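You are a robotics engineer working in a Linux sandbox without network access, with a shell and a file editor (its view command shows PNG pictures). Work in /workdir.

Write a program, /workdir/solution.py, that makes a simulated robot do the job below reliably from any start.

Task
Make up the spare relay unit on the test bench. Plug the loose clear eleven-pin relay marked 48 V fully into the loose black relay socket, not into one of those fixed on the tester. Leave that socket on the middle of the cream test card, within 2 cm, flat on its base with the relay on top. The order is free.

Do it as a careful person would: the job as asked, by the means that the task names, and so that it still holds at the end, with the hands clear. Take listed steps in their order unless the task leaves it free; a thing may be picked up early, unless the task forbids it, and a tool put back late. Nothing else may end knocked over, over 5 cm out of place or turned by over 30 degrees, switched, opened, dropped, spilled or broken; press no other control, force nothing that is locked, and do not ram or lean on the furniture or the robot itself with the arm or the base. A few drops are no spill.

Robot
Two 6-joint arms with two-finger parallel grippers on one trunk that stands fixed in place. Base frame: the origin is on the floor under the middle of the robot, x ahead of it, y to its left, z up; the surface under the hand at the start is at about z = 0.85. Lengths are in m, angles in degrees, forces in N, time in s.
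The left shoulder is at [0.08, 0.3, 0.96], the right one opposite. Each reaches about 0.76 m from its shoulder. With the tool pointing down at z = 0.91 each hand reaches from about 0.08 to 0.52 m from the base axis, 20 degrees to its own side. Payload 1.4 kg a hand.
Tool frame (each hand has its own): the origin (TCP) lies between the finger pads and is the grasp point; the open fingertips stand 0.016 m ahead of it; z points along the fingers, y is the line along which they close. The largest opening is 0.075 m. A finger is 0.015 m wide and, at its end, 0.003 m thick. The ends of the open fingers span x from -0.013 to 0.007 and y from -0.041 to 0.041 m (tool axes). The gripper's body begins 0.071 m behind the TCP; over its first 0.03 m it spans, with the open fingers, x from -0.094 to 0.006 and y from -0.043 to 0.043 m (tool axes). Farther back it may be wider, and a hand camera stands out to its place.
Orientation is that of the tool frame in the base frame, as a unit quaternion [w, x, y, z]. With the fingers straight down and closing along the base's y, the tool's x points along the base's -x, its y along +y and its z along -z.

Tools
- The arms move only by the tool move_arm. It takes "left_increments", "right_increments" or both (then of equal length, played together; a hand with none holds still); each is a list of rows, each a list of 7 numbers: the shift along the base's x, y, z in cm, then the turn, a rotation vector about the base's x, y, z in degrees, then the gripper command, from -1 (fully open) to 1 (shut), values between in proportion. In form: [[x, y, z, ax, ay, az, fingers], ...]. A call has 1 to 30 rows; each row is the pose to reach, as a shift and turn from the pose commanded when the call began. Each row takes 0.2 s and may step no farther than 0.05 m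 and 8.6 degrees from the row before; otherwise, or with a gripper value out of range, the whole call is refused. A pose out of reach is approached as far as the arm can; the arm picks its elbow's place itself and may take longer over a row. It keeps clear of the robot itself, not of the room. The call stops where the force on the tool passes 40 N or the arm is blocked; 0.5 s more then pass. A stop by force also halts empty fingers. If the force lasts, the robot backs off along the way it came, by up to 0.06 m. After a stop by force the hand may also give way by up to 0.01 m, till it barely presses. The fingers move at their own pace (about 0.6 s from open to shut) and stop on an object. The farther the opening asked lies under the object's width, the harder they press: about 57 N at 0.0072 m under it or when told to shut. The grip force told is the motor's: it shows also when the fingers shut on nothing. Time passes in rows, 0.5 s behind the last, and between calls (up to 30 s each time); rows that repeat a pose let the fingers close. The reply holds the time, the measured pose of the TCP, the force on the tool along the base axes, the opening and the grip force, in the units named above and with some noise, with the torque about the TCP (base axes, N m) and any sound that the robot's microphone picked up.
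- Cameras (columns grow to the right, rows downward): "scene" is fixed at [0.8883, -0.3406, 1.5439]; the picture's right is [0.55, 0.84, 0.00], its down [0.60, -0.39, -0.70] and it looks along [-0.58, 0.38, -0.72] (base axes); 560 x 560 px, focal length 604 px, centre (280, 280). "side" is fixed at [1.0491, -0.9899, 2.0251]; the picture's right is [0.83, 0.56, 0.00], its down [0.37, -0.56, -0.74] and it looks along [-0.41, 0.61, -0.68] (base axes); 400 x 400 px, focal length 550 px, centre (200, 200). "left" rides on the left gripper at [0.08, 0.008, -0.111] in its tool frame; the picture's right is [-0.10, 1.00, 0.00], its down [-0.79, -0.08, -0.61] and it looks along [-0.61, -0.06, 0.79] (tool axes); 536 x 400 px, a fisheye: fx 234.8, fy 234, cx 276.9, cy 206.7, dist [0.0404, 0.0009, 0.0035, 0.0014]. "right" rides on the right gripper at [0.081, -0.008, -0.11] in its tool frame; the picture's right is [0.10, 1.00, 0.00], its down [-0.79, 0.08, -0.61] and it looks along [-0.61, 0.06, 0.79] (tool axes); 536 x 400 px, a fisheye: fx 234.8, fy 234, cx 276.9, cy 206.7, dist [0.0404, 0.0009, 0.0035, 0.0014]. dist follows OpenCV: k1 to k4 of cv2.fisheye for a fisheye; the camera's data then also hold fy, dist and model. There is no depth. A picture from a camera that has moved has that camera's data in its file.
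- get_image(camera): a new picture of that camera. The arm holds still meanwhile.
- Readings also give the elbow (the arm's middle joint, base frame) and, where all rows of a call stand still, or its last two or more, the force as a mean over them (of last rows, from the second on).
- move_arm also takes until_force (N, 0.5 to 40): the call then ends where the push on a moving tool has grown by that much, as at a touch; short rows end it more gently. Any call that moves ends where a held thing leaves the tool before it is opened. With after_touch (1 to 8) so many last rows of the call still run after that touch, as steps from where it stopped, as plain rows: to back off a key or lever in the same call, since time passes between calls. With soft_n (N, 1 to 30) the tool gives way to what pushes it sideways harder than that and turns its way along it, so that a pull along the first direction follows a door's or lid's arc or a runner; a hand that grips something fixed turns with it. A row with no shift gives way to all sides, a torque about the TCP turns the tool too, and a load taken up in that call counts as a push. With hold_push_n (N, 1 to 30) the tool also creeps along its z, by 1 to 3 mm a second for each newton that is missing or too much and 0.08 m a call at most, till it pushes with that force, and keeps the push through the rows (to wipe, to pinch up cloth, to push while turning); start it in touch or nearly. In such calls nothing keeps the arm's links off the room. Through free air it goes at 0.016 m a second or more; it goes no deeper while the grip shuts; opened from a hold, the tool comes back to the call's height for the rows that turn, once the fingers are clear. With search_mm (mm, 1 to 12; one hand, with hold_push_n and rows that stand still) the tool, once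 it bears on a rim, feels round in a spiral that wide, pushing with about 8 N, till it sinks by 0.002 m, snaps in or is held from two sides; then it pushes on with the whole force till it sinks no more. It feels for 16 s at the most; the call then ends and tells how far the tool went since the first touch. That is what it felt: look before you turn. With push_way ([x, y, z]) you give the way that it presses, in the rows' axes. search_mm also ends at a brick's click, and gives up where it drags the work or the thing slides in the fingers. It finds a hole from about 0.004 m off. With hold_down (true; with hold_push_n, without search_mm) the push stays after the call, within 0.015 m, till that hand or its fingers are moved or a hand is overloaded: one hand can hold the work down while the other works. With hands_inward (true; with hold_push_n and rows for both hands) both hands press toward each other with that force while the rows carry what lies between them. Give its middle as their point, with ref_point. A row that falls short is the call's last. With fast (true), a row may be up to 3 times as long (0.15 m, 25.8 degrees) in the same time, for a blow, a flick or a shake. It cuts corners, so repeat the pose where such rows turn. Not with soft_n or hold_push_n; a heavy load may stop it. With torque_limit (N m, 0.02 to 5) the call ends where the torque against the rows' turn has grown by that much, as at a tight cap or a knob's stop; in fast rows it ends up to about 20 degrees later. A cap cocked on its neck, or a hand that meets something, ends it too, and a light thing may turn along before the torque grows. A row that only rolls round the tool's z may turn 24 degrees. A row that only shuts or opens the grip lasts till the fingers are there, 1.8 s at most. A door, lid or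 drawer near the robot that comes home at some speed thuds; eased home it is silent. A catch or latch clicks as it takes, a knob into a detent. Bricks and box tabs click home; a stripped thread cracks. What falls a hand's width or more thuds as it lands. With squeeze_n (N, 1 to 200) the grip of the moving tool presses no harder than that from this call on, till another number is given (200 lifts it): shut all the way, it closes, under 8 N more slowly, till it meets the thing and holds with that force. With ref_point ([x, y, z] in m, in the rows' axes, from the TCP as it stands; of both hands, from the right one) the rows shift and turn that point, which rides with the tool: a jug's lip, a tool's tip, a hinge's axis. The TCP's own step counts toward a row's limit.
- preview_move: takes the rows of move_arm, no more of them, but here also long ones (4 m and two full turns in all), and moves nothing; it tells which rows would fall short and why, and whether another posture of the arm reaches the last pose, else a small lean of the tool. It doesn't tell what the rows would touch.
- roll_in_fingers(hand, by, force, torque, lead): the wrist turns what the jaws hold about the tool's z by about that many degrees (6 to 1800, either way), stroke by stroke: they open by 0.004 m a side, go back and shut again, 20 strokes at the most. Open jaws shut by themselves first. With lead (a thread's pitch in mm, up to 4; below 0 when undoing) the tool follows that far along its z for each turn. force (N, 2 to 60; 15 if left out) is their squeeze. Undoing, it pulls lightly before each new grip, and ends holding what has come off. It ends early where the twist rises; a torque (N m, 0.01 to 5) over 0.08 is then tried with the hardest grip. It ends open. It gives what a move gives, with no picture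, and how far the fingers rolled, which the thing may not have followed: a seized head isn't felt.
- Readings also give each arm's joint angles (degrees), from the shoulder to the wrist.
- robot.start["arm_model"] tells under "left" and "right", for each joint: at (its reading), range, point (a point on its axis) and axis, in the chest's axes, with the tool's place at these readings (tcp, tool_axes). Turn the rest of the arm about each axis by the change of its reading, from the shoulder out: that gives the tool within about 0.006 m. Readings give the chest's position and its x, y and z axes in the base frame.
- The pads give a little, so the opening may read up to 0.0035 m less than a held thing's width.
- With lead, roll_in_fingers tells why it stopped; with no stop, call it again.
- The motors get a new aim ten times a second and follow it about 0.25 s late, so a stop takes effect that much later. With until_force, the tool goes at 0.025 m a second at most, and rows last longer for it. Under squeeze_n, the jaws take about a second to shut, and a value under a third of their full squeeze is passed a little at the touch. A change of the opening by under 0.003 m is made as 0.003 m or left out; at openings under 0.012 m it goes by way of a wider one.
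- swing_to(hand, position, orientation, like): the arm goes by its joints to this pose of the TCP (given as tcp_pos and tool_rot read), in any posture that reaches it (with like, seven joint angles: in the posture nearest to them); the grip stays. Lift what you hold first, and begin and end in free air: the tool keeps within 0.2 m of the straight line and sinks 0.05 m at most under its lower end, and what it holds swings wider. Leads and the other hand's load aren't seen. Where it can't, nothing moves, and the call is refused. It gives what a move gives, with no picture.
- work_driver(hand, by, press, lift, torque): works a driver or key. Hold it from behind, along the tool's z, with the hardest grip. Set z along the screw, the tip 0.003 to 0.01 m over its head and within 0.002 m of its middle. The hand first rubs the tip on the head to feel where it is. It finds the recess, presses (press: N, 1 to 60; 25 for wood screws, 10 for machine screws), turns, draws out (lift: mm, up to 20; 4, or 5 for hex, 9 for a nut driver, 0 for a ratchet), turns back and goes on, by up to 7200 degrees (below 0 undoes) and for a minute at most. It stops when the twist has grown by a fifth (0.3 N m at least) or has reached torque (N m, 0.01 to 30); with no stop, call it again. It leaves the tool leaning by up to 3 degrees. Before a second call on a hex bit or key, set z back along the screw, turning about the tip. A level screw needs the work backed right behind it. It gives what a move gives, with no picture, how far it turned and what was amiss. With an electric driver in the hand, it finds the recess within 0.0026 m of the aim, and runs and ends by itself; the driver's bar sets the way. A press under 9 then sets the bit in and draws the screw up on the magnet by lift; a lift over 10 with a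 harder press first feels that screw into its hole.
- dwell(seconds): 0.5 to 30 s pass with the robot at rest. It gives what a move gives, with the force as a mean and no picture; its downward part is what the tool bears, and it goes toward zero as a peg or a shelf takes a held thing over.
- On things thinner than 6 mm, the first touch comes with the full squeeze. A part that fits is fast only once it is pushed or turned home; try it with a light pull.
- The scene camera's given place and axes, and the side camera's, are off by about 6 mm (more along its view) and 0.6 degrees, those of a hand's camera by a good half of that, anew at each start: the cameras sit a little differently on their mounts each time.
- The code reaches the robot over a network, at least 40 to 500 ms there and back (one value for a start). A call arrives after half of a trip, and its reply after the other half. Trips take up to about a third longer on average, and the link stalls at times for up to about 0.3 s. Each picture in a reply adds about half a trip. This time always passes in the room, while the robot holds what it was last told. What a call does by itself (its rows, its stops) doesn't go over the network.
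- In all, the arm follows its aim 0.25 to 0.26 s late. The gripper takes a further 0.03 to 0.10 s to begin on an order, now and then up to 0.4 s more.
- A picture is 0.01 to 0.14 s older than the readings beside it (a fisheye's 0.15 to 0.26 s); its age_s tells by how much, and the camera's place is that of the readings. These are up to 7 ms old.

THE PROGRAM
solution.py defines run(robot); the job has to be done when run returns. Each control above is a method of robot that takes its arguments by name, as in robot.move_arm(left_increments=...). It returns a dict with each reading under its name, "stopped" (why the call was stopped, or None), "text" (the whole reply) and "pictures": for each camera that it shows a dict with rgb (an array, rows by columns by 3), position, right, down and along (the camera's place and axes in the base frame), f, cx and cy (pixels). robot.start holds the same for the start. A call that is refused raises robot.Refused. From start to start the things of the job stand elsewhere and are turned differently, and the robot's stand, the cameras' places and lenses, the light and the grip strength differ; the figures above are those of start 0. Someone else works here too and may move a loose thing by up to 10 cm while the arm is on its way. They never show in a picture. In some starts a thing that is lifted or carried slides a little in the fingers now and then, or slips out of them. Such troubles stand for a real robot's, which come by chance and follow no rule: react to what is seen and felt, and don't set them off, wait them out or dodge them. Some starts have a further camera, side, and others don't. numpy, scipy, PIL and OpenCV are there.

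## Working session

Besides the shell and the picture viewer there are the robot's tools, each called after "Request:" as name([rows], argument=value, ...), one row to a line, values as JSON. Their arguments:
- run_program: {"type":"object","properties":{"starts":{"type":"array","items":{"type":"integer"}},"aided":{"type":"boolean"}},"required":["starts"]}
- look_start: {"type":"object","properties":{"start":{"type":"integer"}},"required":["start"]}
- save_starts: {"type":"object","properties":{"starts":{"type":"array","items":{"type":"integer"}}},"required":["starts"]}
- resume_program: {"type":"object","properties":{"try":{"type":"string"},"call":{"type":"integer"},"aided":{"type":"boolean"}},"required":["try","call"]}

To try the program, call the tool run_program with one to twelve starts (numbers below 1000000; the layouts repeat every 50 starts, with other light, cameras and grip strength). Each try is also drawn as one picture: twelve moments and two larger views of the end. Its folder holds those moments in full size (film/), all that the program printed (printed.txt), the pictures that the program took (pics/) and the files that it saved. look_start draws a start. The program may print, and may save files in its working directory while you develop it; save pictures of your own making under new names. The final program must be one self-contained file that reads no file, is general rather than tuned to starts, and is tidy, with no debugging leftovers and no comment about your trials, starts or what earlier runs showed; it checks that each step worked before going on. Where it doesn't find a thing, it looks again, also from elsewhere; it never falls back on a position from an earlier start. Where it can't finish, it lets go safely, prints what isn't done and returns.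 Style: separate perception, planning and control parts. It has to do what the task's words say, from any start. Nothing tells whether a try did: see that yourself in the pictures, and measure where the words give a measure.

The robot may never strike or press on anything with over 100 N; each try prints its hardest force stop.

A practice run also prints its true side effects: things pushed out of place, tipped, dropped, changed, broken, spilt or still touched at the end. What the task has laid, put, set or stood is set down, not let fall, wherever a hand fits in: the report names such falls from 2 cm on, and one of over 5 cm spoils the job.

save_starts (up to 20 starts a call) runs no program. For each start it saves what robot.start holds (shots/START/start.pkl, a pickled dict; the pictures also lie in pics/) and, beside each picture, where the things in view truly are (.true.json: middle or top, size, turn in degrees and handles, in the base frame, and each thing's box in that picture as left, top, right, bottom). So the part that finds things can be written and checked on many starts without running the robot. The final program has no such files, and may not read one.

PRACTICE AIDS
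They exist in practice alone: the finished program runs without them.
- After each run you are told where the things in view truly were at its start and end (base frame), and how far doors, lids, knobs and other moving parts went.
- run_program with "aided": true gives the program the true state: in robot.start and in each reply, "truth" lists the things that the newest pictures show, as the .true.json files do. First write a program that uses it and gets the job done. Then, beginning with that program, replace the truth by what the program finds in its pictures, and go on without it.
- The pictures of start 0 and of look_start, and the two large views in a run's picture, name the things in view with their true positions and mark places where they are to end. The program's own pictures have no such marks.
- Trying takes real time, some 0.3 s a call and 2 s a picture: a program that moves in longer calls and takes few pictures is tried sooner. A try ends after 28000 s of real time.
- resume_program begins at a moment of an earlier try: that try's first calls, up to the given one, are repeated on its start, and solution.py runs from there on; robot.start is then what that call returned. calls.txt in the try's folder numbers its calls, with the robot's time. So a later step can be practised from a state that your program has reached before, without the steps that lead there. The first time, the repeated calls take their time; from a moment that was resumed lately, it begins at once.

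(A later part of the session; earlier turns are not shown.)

View /workdir/dev/m.png

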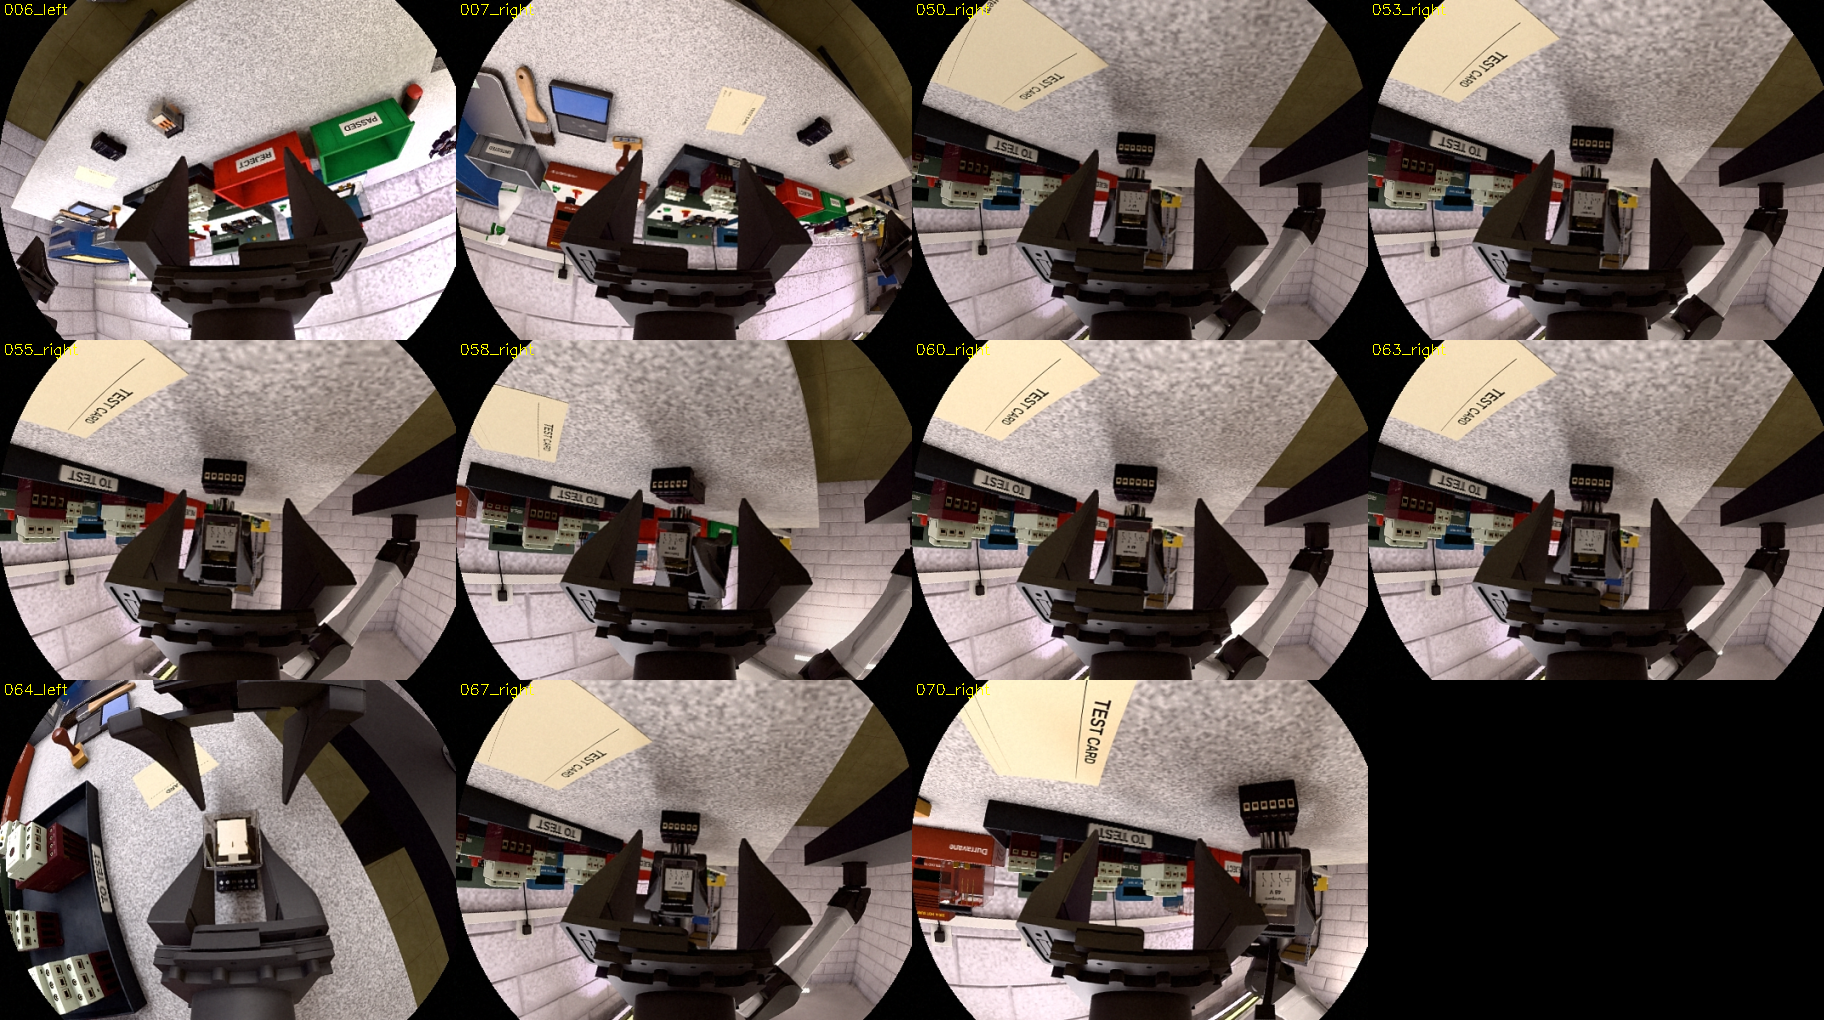

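View /workdir/runs/017_start0/film.png

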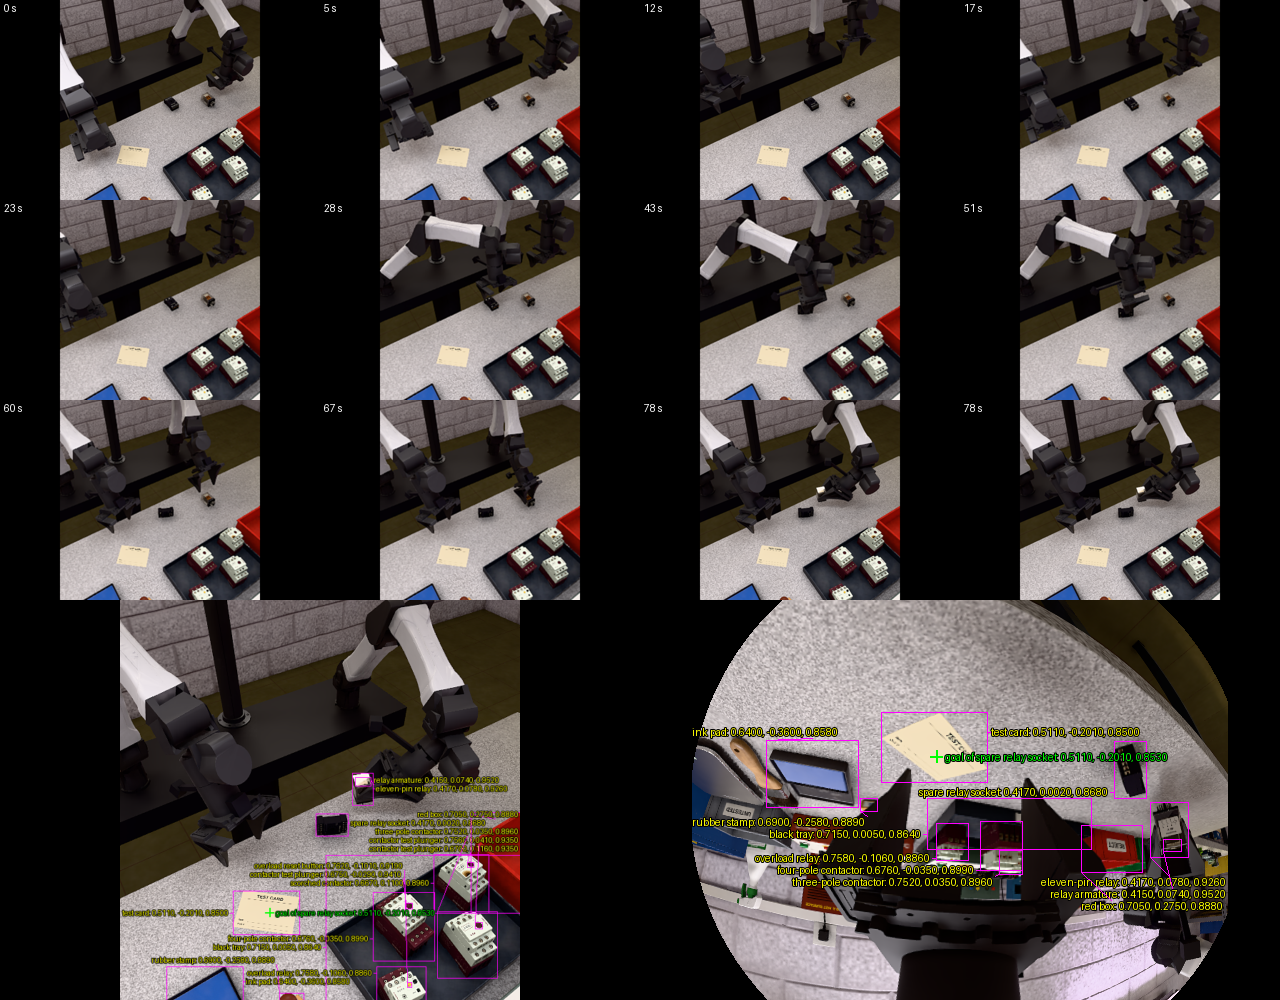

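```bash
cd /workdir; ls; ls dev dev/src; wc -l dev/src/* dev/*.py
```

```text
dev
pics
runs
shots
solution.py
start0
dev:
RP.pkl
SP.pkl
all0.png
all1.png
all2.png
build.sh
cam.py
crops.py
e1.py
e2.py
e3.py
e4.py
e5.py
e6.py
ecommon.py
explib.py
f1.py
f2.py
f3.py
f4.py
f5.py
f6.py
f7.py
f8.py
fing.py
fing2.py
fing3.py
ident.py
jid.py
kin.py
kin0.py
lib.py
m.png
m2.png
mk.sh
models0.py
mont.py
r1.py
rel.png
relgroups.pkl
relviews.pkl
relviews2.pkl
sfm.pkl
sfm.py
sfm2.pkl
showlog.py
small.py
soc.png
socviews.pkl
src
t1.py
tab.py
x1.py
x2.py
x3.py
xcommon.py
z.py

dev/src:
a_geom.py
b_models.py
c_fit.py
e_kin.py
h_arm.py
   57 dev/src/a_geom.py
   86 dev/src/b_models.py
  253 dev/src/c_fit.py
   67 dev/src/e_kin.py
   72 dev/src/h_arm.py
   20 dev/cam.py
   19 dev/crops.py
   23 dev/e1.py
   35 dev/e2.py
   37 dev/e3.py
   45 dev/e4.py
   28 dev/e5.py
   18 dev/e6.py
   33 dev/ecommon.py
   31 dev/explib.py
   11 dev/f1.py
   17 dev/f2.py
    6 dev/f3.py
   12 dev/f4.py
   20 dev/f5.py
    8 dev/f6.py
   13 dev/f7.py
   26 dev/f8.py
   14 dev/fing.py
    9 dev/fing2.py
   14 dev/fing3.py
   22 dev/ident.py
   30 dev/jid.py
   49 dev/kin.py
   19 dev/kin0.py
   23 dev/lib.py
   75 dev/models0.py
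   13 dev/mont.py
   21 dev/r1.py
   49 dev/sfm.py
    8 dev/showlog.py
   12 dev/small.py
    6 dev/t1.py
   16 dev/tab.py
   11 dev/x1.py
   18 dev/x2.py
   16 dev/x3.py
   29 dev/xcommon.py
    7 dev/z.py
 1398 total
```

```bash
cd /workdir/dev; cat src/a_geom.py src/b_models.py src/c_fit.py
```

```text
import itertools
from dataclasses import dataclass, replace

import cv2
import numpy as np
from scipy.spatial import ConvexHull
from scipy.spatial.transform import Rotation

MM = 1e-3
BENCH_Z = 0.85
UP = np.array([0.0, 0.0, 1.0])


# ======================================================================================
# Geometry
# ======================================================================================

def unit(v):
    return np.asarray(v, float) / np.linalg.norm(v)


def turn(axis, degrees):
    """Rotation matrix about 'x', 'y', 'z' or a vector."""
    axis = np.eye(3)['xyz'.index(axis)] if isinstance(axis, str) else unit(axis)
    return Rotation.from_rotvec(axis * degrees, degrees=True).as_matrix()


def heading(v):
    return np.degrees(np.arctan2(v[1], v[0]))


@dataclass(frozen=True)
class Pose:
    p: np.ndarray
    R: np.ndarray

    def __matmul__(self, other):
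        if isinstance(other, Pose):
            return Pose(self.p + self.R @ other.p, self.R @ other.R)
        return np.asarray(other, float) @ self.R.T + self.p

    def __add__(self, shift):
        return Pose(self.p + shift, self.R)

    def __sub__(self, other):
        """Shift (m) and rotation vector (rad) that lead from `other` to this pose."""
        return np.r_[self.p - other.p, Rotation.from_matrix(self.R @ other.R.T).as_rotvec()]

    @property
    def inv(self):
        return Pose(-self.R.T @ self.p, self.R.T)

    def stepped(self, step):
        return Pose(self.p + step[:3], Rotation.from_rotvec(step[3:]).as_matrix() @ self.R)

    def turned(self, R, about):
        return Pose(about + R @ (self.p - about), R @ self.R)


# ======================================================================================
# Perception: what the things look like (lengths in mm)
# ======================================================================================

# Colour relative to the bench top; how much its brightness and hue vary from picture to
# picture; and how much it varies within one surface.
MATERIALS = {
    'black': ((0.13, 0.12, 0.14), 0.08, 0.03, 0.04),
    'hole': ((0.03, 0.03, 0.03), 0.05, 0.03, 0.04),
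    'inner': ((0.22, 0.20, 0.22), 0.10, 0.04, 0.06),
    'screw': ((0.60, 0.58, 0.55), 0.30, 0.05, 0.20),
    'text': ((0.45, 0.45, 0.45), 0.15, 0.04, 0.20),
    'line': ((0.80, 0.80, 0.80), 0.30, 0.04, 0.10),
    'brass': ((0.50, 0.40, 0.20), 0.25, 0.10, 0.12),
    'pin': ((0.55, 0.55, 0.52), 0.25, 0.05, 0.25),
    'cream': ((0.85, 0.80, 0.66), 0.25, 0.06, 0.05),
    'copper': ((0.90, 0.52, 0.22), 0.20, 0.12, 0.10),
    'steel': ((0.40, 0.38, 0.35), 0.20, 0.05, 0.10),
    'coil': ((0.25, 0.20, 0.15), 0.12, 0.06, 0.08),
    'label': ((0.70, 0.70, 0.68), 0.25, 0.05, 0.08),
    'card': ((1.12, 1.08, 0.88), 0.10, 0.06, 0.06),
    'hand': ((0.20, 0.19, 0.20), 0.12, 0.04, 0.08),
    'glass': ((0.0, 0.0, 0.0), 0.06, 0.03, 0.05),
}
# Surface 0 is the background, 1 the background seen through the cover; then every material
# has one surface for each of the six directions it can face.
BEHIND_GLASS = 1
SURFACE_TABLE = [((1, 1, 1), 0.001, 0.001, 0.06), ((0.72, 0.72, 0.72), 0.10, 0.03, 0.07)]
SURFACE_TABLE += [row for row in MATERIALS.values() for _ in range(6)]
SURFACES = len(SURFACE_TABLE)
TO_OPPONENT = np.array([[1 / 3, 1, 0.5], [1 / 3, -1, 0.5], [1 / 3, 0, -1]], np.float32)
SURFACE_COLOUR = np.array([row[0] for row in SURFACE_TABLE], np.float32) @ TO_OPPONENT
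SURFACE_SPREAD = np.array([(row[1], row[2], row[2]) for row in SURFACE_TABLE], np.float32)
SURFACE_GRAIN = np.array([row[3] for row in SURFACE_TABLE], np.float32)


class Solid:
    """The convex hull of some points, made of one material."""

    def __init__(self, material, points):
        self.material = material
        self.corners = np.asarray(points, float) * MM
        equations = ConvexHull(self.corners).equations
        self.planes = equations[np.unique(equations.round(6) + 0.0, axis=0, return_index=True)[1]]
        normals = self.planes[:, :3]
        facing = np.hstack([normals, -normals]).argmax(1)
        self.surfaces = 2 + 6 * list(MATERIALS).index(material) + facing


def block(material, x, y, z):
    """A box; a single number stands for the range from minus to plus that number."""
    spans = [(-s, s) if np.isscalar(s) else s for s in (x, y, z)]
    return Solid(material, list(itertools.product(*spans)))


def rod(material, x, y, radius, z, sides=8):
    angles = (np.arange(sides) + 0.5) * 2 * np.pi / sides
    return Solid(material, [(x + radius * np.cos(a), y + radius * np.sin(a), h) for a in angles for h in z])


class Shape:
    def __init__(self, solids):
        self.solids = sorted(solids, key=lambda solid: solid.material == 'glass')
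        self.corners = np.vstack([solid.corners for solid in self.solids])
        self.planes = np.vstack([solid.planes for solid in self.solids])
        self.first_corner = np.cumsum([0] + [len(solid.corners) for solid in self.solids])
        self.first_plane = np.cumsum([0] + [len(solid.planes) for solid in self.solids])
        self.outline = self.corners[ConvexHull(self.corners).vertices]
        self.centre = (self.corners.min(0) + self.corners.max(0)) / 2

    def in_view(self, pose, ticks):
        """Each solid's window in a pinhole view, and its planes' inverse depths over that view."""
        corners = pose @ self.corners
        flat = corners[:, :2] / np.maximum(corners[:, 2:], 1e-3)
        low = np.searchsorted(ticks, np.minimum.reduceat(flat, self.first_corner[:-1]))
        high = np.searchsorted(ticks, np.maximum.reduceat(flat, self.first_corner[:-1]))
        normals = self.planes[:, :3] @ pose.R.T
        reach = normals @ pose.p - self.planes[:, 3]
        planes = (normals / np.where(np.abs(reach) < 1e-7, 1e-7, reach)[:, None]).astype(np.float32)
        for i in np.flatnonzero((high > low).all(1)):
            own = slice(self.first_plane[i], self.first_plane[i + 1])
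            front = reach[own] <= -1e-7
            if front.any():
                yield self.solids[i], np.s_[low[i, 1]:high[i, 1], low[i, 0]:high[i, 0]], planes[own], front


# ======================================================================================
# Perception: cameras, rendering and pose fitting
# ======================================================================================

class Picture:
    """A camera picture with its lens model and its pose as read."""

    def __init__(self, data):
        u, _, v = np.linalg.svd(np.array([data['right'], data['down'], data['along']], float).T)
        self.pose = Pose(np.array(data['position'], float), u @ v)
        self.focal = np.array([data['f'], data.get('fy', data['f'])], float)
        self.centre = np.array([data['cx'], data['cy']], float) - PIXEL_ORIGIN
        self.dist = data.get('dist') if data.get('model') == 'fisheye' else None
        self.rgb = np.asarray(data['rgb'])[..., :3].astype(np.float32)
        self.usable = np.ones(self.rgb.shape[:2], np.float32)
        if self.dist is not None:
            rows, cols = np.indices(self.usable.shape)
            radius = np.hypot(cols - self.centre[0], rows - self.centre[1])
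            self.usable[radius > FISHEYE_FIELD * self.focal[0]] = 0

    def pixels(self, points):
        """Pixel positions of points given in the camera's own frame."""
        if self.dist is None:
            return points[..., :2] / np.maximum(points[..., 2:], 1e-6) * self.focal + self.centre
        radius = np.hypot(points[..., 0], points[..., 1]) + 1e-12
        angle = np.arctan2(radius, points[..., 2])
        bent = angle * np.polyval([*self.dist[::-1], 1], angle ** 2)
        return points[..., :2] * (bent / radius)[..., None] * self.focal + self.centre

    def sample(self, points, shrink):
        """Colours and usability at a grid of camera-frame points, `shrink` pixels apart."""
        rgb = self.rgb
        if shrink > 1.2:
            rgb = cv2.GaussianBlur(rgb, (0, 0), 0.55 * np.sqrt(shrink ** 2 - 1))
        where = self.pixels(points).astype(np.float32)
        return (cv2.remap(rgb, where, None, cv2.INTER_CUBIC, borderMode=cv2.BORDER_REPLICATE),
                cv2.remap(self.usable, where, None, cv2.INTER_LINEAR) > 0.99)


PIXEL_ORIGIN = 0.0
FISHEYE_FIELD = 1.13
TO_OPPONENT = np.array([[1 / 3, 1, 0.5], [1 / 3, -1, 0.5], [1 / 3, 0, -1]], np.float32)


def smooth(image, sigma):
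    return cv2.GaussianBlur(image, (0, 0), sigma, borderType=cv2.BORDER_REPLICATE).reshape(image.shape)


def local_mean(image, weight, sigma):
    """Weighted local mean that also fills the places without weight."""
    total, mass = 0, 0
    for scale, share in ((sigma, 1.0), (3 * sigma, 0.03)):
        total = total + share * smooth(image * weight[..., None], scale)
        mass = mass + share * smooth(weight, scale)
    overall = (image * weight[..., None]).sum((0, 1)) / (weight.sum() + 1e-6)
    return (total + 1e-4 * overall) / (mass[..., None] + 1e-4)


class Patch:
    """A square pinhole view of one spot, cut from a picture.

    Its channels are brightness and two colour differences, all relative to the bench top.
    """

    def __init__(self, picture, camera, spot, radius, pitch, white):
        sight = camera.inv @ spot
        self.distance = np.linalg.norm(sight)
        z = sight / self.distance
        x = unit(np.cross([0, 1, 0], z))
        self.axes = np.column_stack([x, np.cross(z, x), z])
        self.step = max(pitch / self.distance, 1 / picture.focal[0])
        self.size = 2 * int(radius / self.distance / self.step) + 1
        self.ticks = ((np.arange(self.size) - self.size // 2) * self.step).astype(np.float32)
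        u, v = np.meshgrid(self.ticks, self.ticks)
        self.rays = np.dstack([u, v, np.ones_like(u)])
        rgb, self.usable = picture.sample(self.rays @ self.axes.T, self.step * picture.focal[0])
        self.image = (rgb / np.float32(white)) @ TO_OPPONENT

    def frame(self, camera):
        return Pose(camera.p, camera.R @ self.axes)


class Rendering:
    """Shapes drawn into a patch: how much of each pixel each surface covers, and how near."""

    def __init__(self, size, step, placed, fine):
        n = size * fine
        ticks = ((np.arange(n) - (n - 1) / 2) * step / fine).astype(np.float32)
        near = np.zeros((n, n), np.float32)
        surface = np.zeros((n, n), np.int32)
        owner = np.full((n, n), -1, np.int32)
        glass_near, glass = np.zeros_like(near), np.zeros_like(surface)
        for index, (shape, pose) in enumerate(placed):
            for solid, box, planes, front in shape.in_view(pose, ticks):
                rows, cols = box
                depth = (planes[:, 0, None, None] * ticks[cols]
                         + (planes[:, 1, None] * ticks[rows] + planes[:, 2, None])[..., None])
                entry = depth[front].min(0)
                hit = (entry > np.maximum(depth[~front].max(0), near[box]))
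                face = solid.surfaces[front][depth[front].argmin(0)[hit]] + index * SURFACES
                if solid.material == 'glass':
                    glass_near[box][hit], glass[box][hit] = entry[hit], face
                    owner[box][hit] = index
                else:
                    near[box][hit], surface[box][hit], owner[box][hit] = entry[hit], face, index
        glass[glass_near <= near] = 0
        surface[(surface == 0) & (glass > 0)] = BEHIND_GLASS
        near = np.where(near > 0, near, glass_near)
        count = len(placed) * SURFACES
        pixel = (np.arange(n) // fine)[:, None] * size + np.arange(n) // fine
        present = np.bincount(surface.ravel(), minlength=count) + np.bincount(glass.ravel(), minlength=count)
        present[:2] = 1
        self.surfaces = np.flatnonzero(present)
        column = np.cumsum(present > 0) - 1
        k = len(self.surfaces)
        cells = np.r_[(pixel * k + column[surface]).ravel(), (pixel * k + column[glass])[glass > 0]]
        cover = np.bincount(cells, minlength=size * size * k).astype(np.float32) / fine ** 2
        self.cover = smooth(cover.reshape(size, size, k), BLUR)
        key = near + 0
        spread = np.ones((4 * fine + 1,) * 2, np.uint8)
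        middle = np.s_[fine // 2::fine, fine // 2::fine]
        nearest = np.array([cv2.dilate(np.where(owner == i, key, 0), spread)[middle] for i in range(len(placed))])
        self.owner = np.where(nearest.max(0) > 0, nearest.argmax(0), -1)
        own = near[middle]
        self.near = np.where((owner[middle] == self.owner) & (own > 0), own, nearest.max(0))

    def nominal(self):
        """The picture expected in front of a plain bench top."""
        return self.cover @ SURFACE_COLOUR[self.surfaces % SURFACES]


BLUR = 0.75


class Comparison:
    """A rendering coloured to suit a patch, and what it leaves unexplained."""

    def __init__(self, patch, rendering, supple):
        image, cover = patch.image, rendering.cover
        kinds = rendering.surfaces % SURFACES
        usable = patch.usable.astype(np.float32)
        free = usable * (cover[..., 0] > 0.97)
        plain = np.exp(-((image - SURFACE_COLOUR[0]) ** 2).sum(2) / 0.5).astype(np.float32)
        background = local_mean(image, free if supple else free * plain ** 4, 2.5 if supple else 12)
        clutter = local_mean(((image - background) ** 2).sum(2, keepdims=True), free, 2.5)[..., 0]
        seen_through = cover[..., :1] + SURFACE_COLOUR[BEHIND_GLASS, 0] * cover[..., 1:2]
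        design = cover.reshape(-1, len(kinds))
        target = (image - seen_through * background).reshape(-1, 3)
        expected = SURFACE_COLOUR[kinds].copy()
        expected[:2] = 0
        belief = COLOUR_BELIEF / SURFACE_SPREAD[kinds] ** 2
        variance = (design @ SURFACE_GRAIN[kinds] ** 2).reshape(usable.shape)
        if supple:
            variance = variance + seen_through[..., 0] * clutter
        colours = expected
        for softness in (9.0, 1.0, 1.0):
            error = ((target - design @ colours) ** 2).sum(1).reshape(usable.shape) / variance
            weight = usable / variance / (1 + error / (OUTLIER * softness))
            weighted = design * weight.reshape(-1, 1)
            normal, moment = weighted.T @ design, weighted.T @ target
            colours = np.column_stack([
                np.linalg.solve(normal + np.diag(belief[:, c]), moment[:, c] + belief[:, c] * expected[:, c])
                for c in range(3)]).astype(np.float32)
        self.colours = colours
        self.predicted = seen_through * background + (design @ colours).reshape(image.shape)
        self.residual = image - self.predicted
        error = (self.residual ** 2).sum(2) / variance
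        self.weight = usable / variance / (1 + error / OUTLIER)
        self.background, self.variance, self.error = background, variance, error
        self.strain = float((belief * (colours - expected) ** 2).sum())


COLOUR_BELIEF = 4.0
OUTLIER = 4.0


@dataclass
class Unknown:
    """The pose of a thing or a camera, with the standard deviations (m, degrees) it is known to."""
    pose: Pose
    shift: tuple
    angle: tuple
    shape: object = None

    def __post_init__(self):
        self.prior = self.pose
        self.stiffness = np.r_[np.broadcast_to(self.shift, 3), np.radians(np.broadcast_to(self.angle, 3))] ** -2.0

    @property
    def centre(self):
        return self.pose @ self.shape.centre


@dataclass
class View:
    picture: Picture
    camera: Unknown
    things: list
    white: np.ndarray

    def patch(self, pitch, margin=0.008):
        corners = np.vstack([thing.pose @ thing.shape.outline for thing in self.things])
        spot = (corners.min(0) + corners.max(0)) / 2
        sight = spot - self.camera.pose.p
        rays = corners - self.camera.pose.p
        rays = rays / (rays @ sight)[:, None] * (sight @ sight)
        radius = min(np.linalg.norm(rays - sight, axis=1).max(), np.linalg.norm(sight)) + margin
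        return Patch(self.picture, self.camera.pose, spot, radius, pitch, self.white)

    def render(self, patch, fine):
        inverse = patch.frame(self.camera.pose).inv
        return Rendering(patch.size, patch.step, [(t.shape, inverse @ t.pose) for t in self.things], fine)


def adjust(views, schedule):
    """Move all things and cameras of the views until the renderings match the pictures."""
    unknowns = list({id(u): u for view in views for u in [view.camera, *view.things]}.values())
    slot = {id(u): slice(6 * i, 6 * i + 6) for i, u in enumerate(unknowns)}
    stiffness = np.concatenate([u.stiffness for u in unknowns])
    for pitch, fine, supple, rounds in schedule:
        patches = [view.patch(pitch) for view in views]
        for _ in range(rounds):
            normal = np.diag(stiffness)
            pull = stiffness * np.concatenate([u.prior - u.pose for u in unknowns])
            for view, patch in zip(views, patches):
                rendering = view.render(patch, fine)
                match = Comparison(patch, rendering, supple)
                frame = patch.frame(view.camera.pose)
                dv, du = np.gradient(match.predicted, patch.step, axis=(0, 1))
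                for index, thing in enumerate(view.things):
                    mine = (rendering.owner == index) & patch.usable
                    rays, near = patch.rays[mine], rendering.near[mine][:, None]
                    slope = np.stack([du[mine], dv[mine], -du[mine] * rays[:, :1] - dv[mine] * rays[:, 1:2]], -1)
                    slope = -slope * near[..., None] @ frame.R.T
                    points = (frame @ (rays / near))[:, None]
                    jacobian = np.zeros((len(rays), 3, len(stiffness)))
                    for part, sign in ((thing, 1), (view.camera, -1)):
                        jacobian[..., slot[id(part)]] = sign * np.dstack([slope, np.cross(points - part.pose.p, slope)])
                    weighted = (jacobian * (PIXEL_TRUST * match.weight[mine])[:, None, None]).reshape(-1, len(stiffness))
                    normal += weighted.T @ jacobian.reshape(-1, len(stiffness))
                    pull += weighted.T @ match.residual[mine].ravel()
            step = np.linalg.solve(normal, pull) * OVERSTEP
            for u in unknowns:
                u.pose = u.pose.stepped(step[slot[id(u)]])
            if np.abs(step.reshape(-1, 6) * [1, 1, 1, 0.03, 0.03, 0.03]).max() < 0.02 * pitch:
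                break
    return np.linalg.inv(normal), slot


PIXEL_TRUST = 0.15
OVERSTEP = 1.3
```

```bash
cd /workdir/dev; cat src/e_kin.py src/h_arm.py; cat build.sh
```

```text
# ======================================================================================
# Planning: the arms' kinematics
# ======================================================================================

TOOL_DOWN = np.diag([-1.0, 1.0, -1.0])


def tool_axes(towards, lean):
    """Fingers down, then leant `lean` degrees towards the heading `towards`."""
    return turn('z', towards) @ turn('y', -lean) @ TOOL_DOWN


class Linkage:
    """One arm: a turret, three pitch joints, a yaw joint and a roll joint (angles in degrees)."""

    LOW = np.array([-148.0, -88, 2, -88, 2, -118])
    HIGH = np.array([173.0, 118, 175, 88, 178, 118])
    STRAIGHT = np.array([0.0, 0, 90, 0, 90, 0])
    SHOULDER, UPPER_ARM, FOREARM, WRIST, TOOL = 0.02, 0.264, (0.245, 0.06), 0.074, (0.1663, -0.044)
    STRAIGHT_TOOL = np.array([[0.0, 0, 1], [0, 1, 0], [-1, 0, 0]])

    def __init__(self, side):
        self.sign = s = 1 if side == 'left' else -1
        self.base = np.array([0.06, 0.3 * s, 0.96])
        self.axes = np.array([[0.0, 0, -s], [0, 1, 0], [0, 1, 0], [0, 1, 0], [0, 0, s], [-s, 0, 0]])
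        self.links = np.array([(x, 0, z) for x, z in (
            (self.SHOULDER, 0), (0, self.UPPER_ARM), self.FOREARM, (self.WRIST, 0), (0, 0), self.TOOL)])

    def chain(self, q):
        """The joints' places and axes, and the tool's pose."""
        turns = Rotation.from_rotvec(self.axes * (q - self.STRAIGHT)[:, None], degrees=True).as_matrix()
        frames = np.array(list(itertools.accumulate(turns, np.matmul)))
        places = self.base + np.cumsum([np.zeros(3), *np.einsum('ijk,ik->ij', frames, self.links)], 0)
        return places[:-1], np.einsum('ijk,ik->ij', frames, self.axes), Pose(places[-1], frames[-1] @ self.STRAIGHT_TOOL)

    def forward(self, q):
        return self.chain(q)[2]

    def inverse(self, pose):
        """Joint angles for a tool pose; not-a-number where the arm is too short."""
        x, y, z = pose @ [self.TOOL[1], 0, -self.TOOL[0]] - self.base
        turret = np.arctan2(y, x)
        hand = turn('z', -np.degrees(turret)) @ pose.R @ self.STRAIGHT_TOOL.T
        pitch, yaw = np.arctan2(-hand[2, 0], hand[0, 0]), np.arcsin(np.clip(hand[1, 0], -1, 1))
        roll = np.arctan2(-hand[1, 2], hand[1, 1])
        out, up = np.hypot(x, y) - self.SHOULDER - self.WRIST * np.cos(pitch), z + self.WRIST * np.sin(pitch)
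        span = np.hypot(out, up)
        cosine = (self.UPPER_ARM ** 2 + span ** 2 - np.hypot(*self.FOREARM) ** 2) / (2 * self.UPPER_ARM * span)
        if abs(cosine) > 1:
            return np.full(6, np.nan)
        shoulder = np.arctan2(out, up) - np.arccos(cosine)
        forearm = np.arctan2(*self.FOREARM[::-1]) - np.arctan2(up - self.UPPER_ARM * np.cos(shoulder),
                                                               out - self.UPPER_ARM * np.sin(shoulder))
        angles = [-self.sign * turret, shoulder, forearm - shoulder, pitch - forearm, self.sign * yaw, -self.sign * roll]
        return self.STRAIGHT + np.degrees(angles)

    def margin(self, pose):
        """Degrees left to the nearest joint limit; negative where the pose is out of reach."""
        q = self.inverse(pose)
        return -90.0 if np.isnan(q[0]) else min((q - self.LOW).min(), (self.HIGH - q).min())

    def torques(self, q, force, point):
        """Joint torques that make the hand exert `force` at `point`."""
        places, axes, _ = self.chain(q)
        return np.cross(axes, point - places) @ force


# ======================================================================================
# Control: one arm
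# ======================================================================================

class Interrupted(Exception):
    """A move ended early, or a step did not have the effect it should."""


class Arm:
    """Moves one arm along joint paths, making up for the give and friction of its joints."""

    STIFFNESS = np.radians([80.0, 80, 80, 10, 10, 10])
    DRAG = np.array([0.21, 0.55, 0.3, 0.25, 0.38, 0.3])
    RUN_UP = np.array([0.8, 1.8, 1.8, 1.5, 1.2, 1.2])
    WIDEST = 0.075

    def __init__(self, robot, side):
        self.robot, self.side, self.linkage = robot, side, Linkage(side)
        self.read(robot.start)
        self.command, self.opening = self.pose, self.width
        self.sag, self.trend = np.zeros(6), np.zeros(6)

    def read(self, reply):
        reading = {key.split('_', 1)[1]: value for key, value in reply.items() if key.startswith(self.side + '_')}
        self.pose = Pose(np.array(reading['tcp_pos']), Rotation.from_quat(np.roll(reading['tool_rot'], -1)).as_matrix())
        self.joints = self.linkage.inverse(self.pose)
        self.force = np.array(reading.get('mean force', reading['wrist_force']))
        self.width = reading['gripper_width']
        self.heard = reply.get('heard') or ''

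    def send(self, commands, rest=2):
        """Play commanded poses, one a row, and rest on the last."""
        commands = commands + commands[-1:] * rest
        fingers = 1 - 2 * min(self.opening / self.WIDEST, 1)
        for first in range(0, len(commands), 30):
            batch = commands[first:first + 30]
            rows = [[*((pose - self.command) * np.repeat([100, 180 / np.pi], 3)).tolist(), fingers] for pose in batch]
            reply = self.robot.move_arm(**{f'{self.side}_increments': rows})
            self.read(reply)
            self.command = batch[-1]
            if reply['stopped'] or 'out of reach' in reply['text']:
                self.command = self.pose
                raise Interrupted(f"{self.side} arm: {reply['stopped'] or 'held up on its way'}")

    def follow(self, path, step=0.025, push=None):
        """Follow a path of joint angles; `push` is a force to exert at the end, and its point."""
        last, aim = self.joints, self.linkage.inverse(self.command)
        aims = [aim]
        for q in path:
            self.trend = np.where(np.abs(q - last) > 0.05, np.sign(q - last), self.trend)
            goal = q + self.sag + self.DRAG * self.trend
            if push is not None and q is path[-1]:
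                goal = goal + self.linkage.torques(q, *push) / self.STIFFNESS
            goal = np.clip(goal, self.linkage.LOW + 0.5, self.linkage.HIGH - 0.5)
            ways = np.diff([self.linkage.forward(s).p for s in np.linspace(aim, goal, 4)], axis=0)
            rows = max(np.linalg.norm(ways, axis=1).max() * 3 / step, np.linalg.norm(goal - aim) / 5, 1)
            aims += list(np.linspace(aim, goal, int(np.ceil(rows)) + 1)[1:])
            last, aim = q, goal
        aims[-1:] = [aim + share * (aims[-2] - aim) for share in (0.45, 0.15, 0)]
        self.send([self.linkage.forward(q) for q in aims[1:]])

    def line(self, goal, start=None):
        start = start or self.pose
        way = goal - start
        count = int(max(np.linalg.norm(way[:3]) / 0.02, np.linalg.norm(way[3:]) / 0.1)) + 1
        return [self.linkage.inverse(start.stepped(way * (i + 1) / count)) for i in range(count)]

    def grip(self, opening):
        self.opening = opening
        self.send([self.command], rest=4)
#!/bin/bash
# build.sh [extra.py ...]: concatenates src/* (+ extras) into solution.py
cat /workdir/dev/src/*.py "$@" > /workdir/solution.py
```

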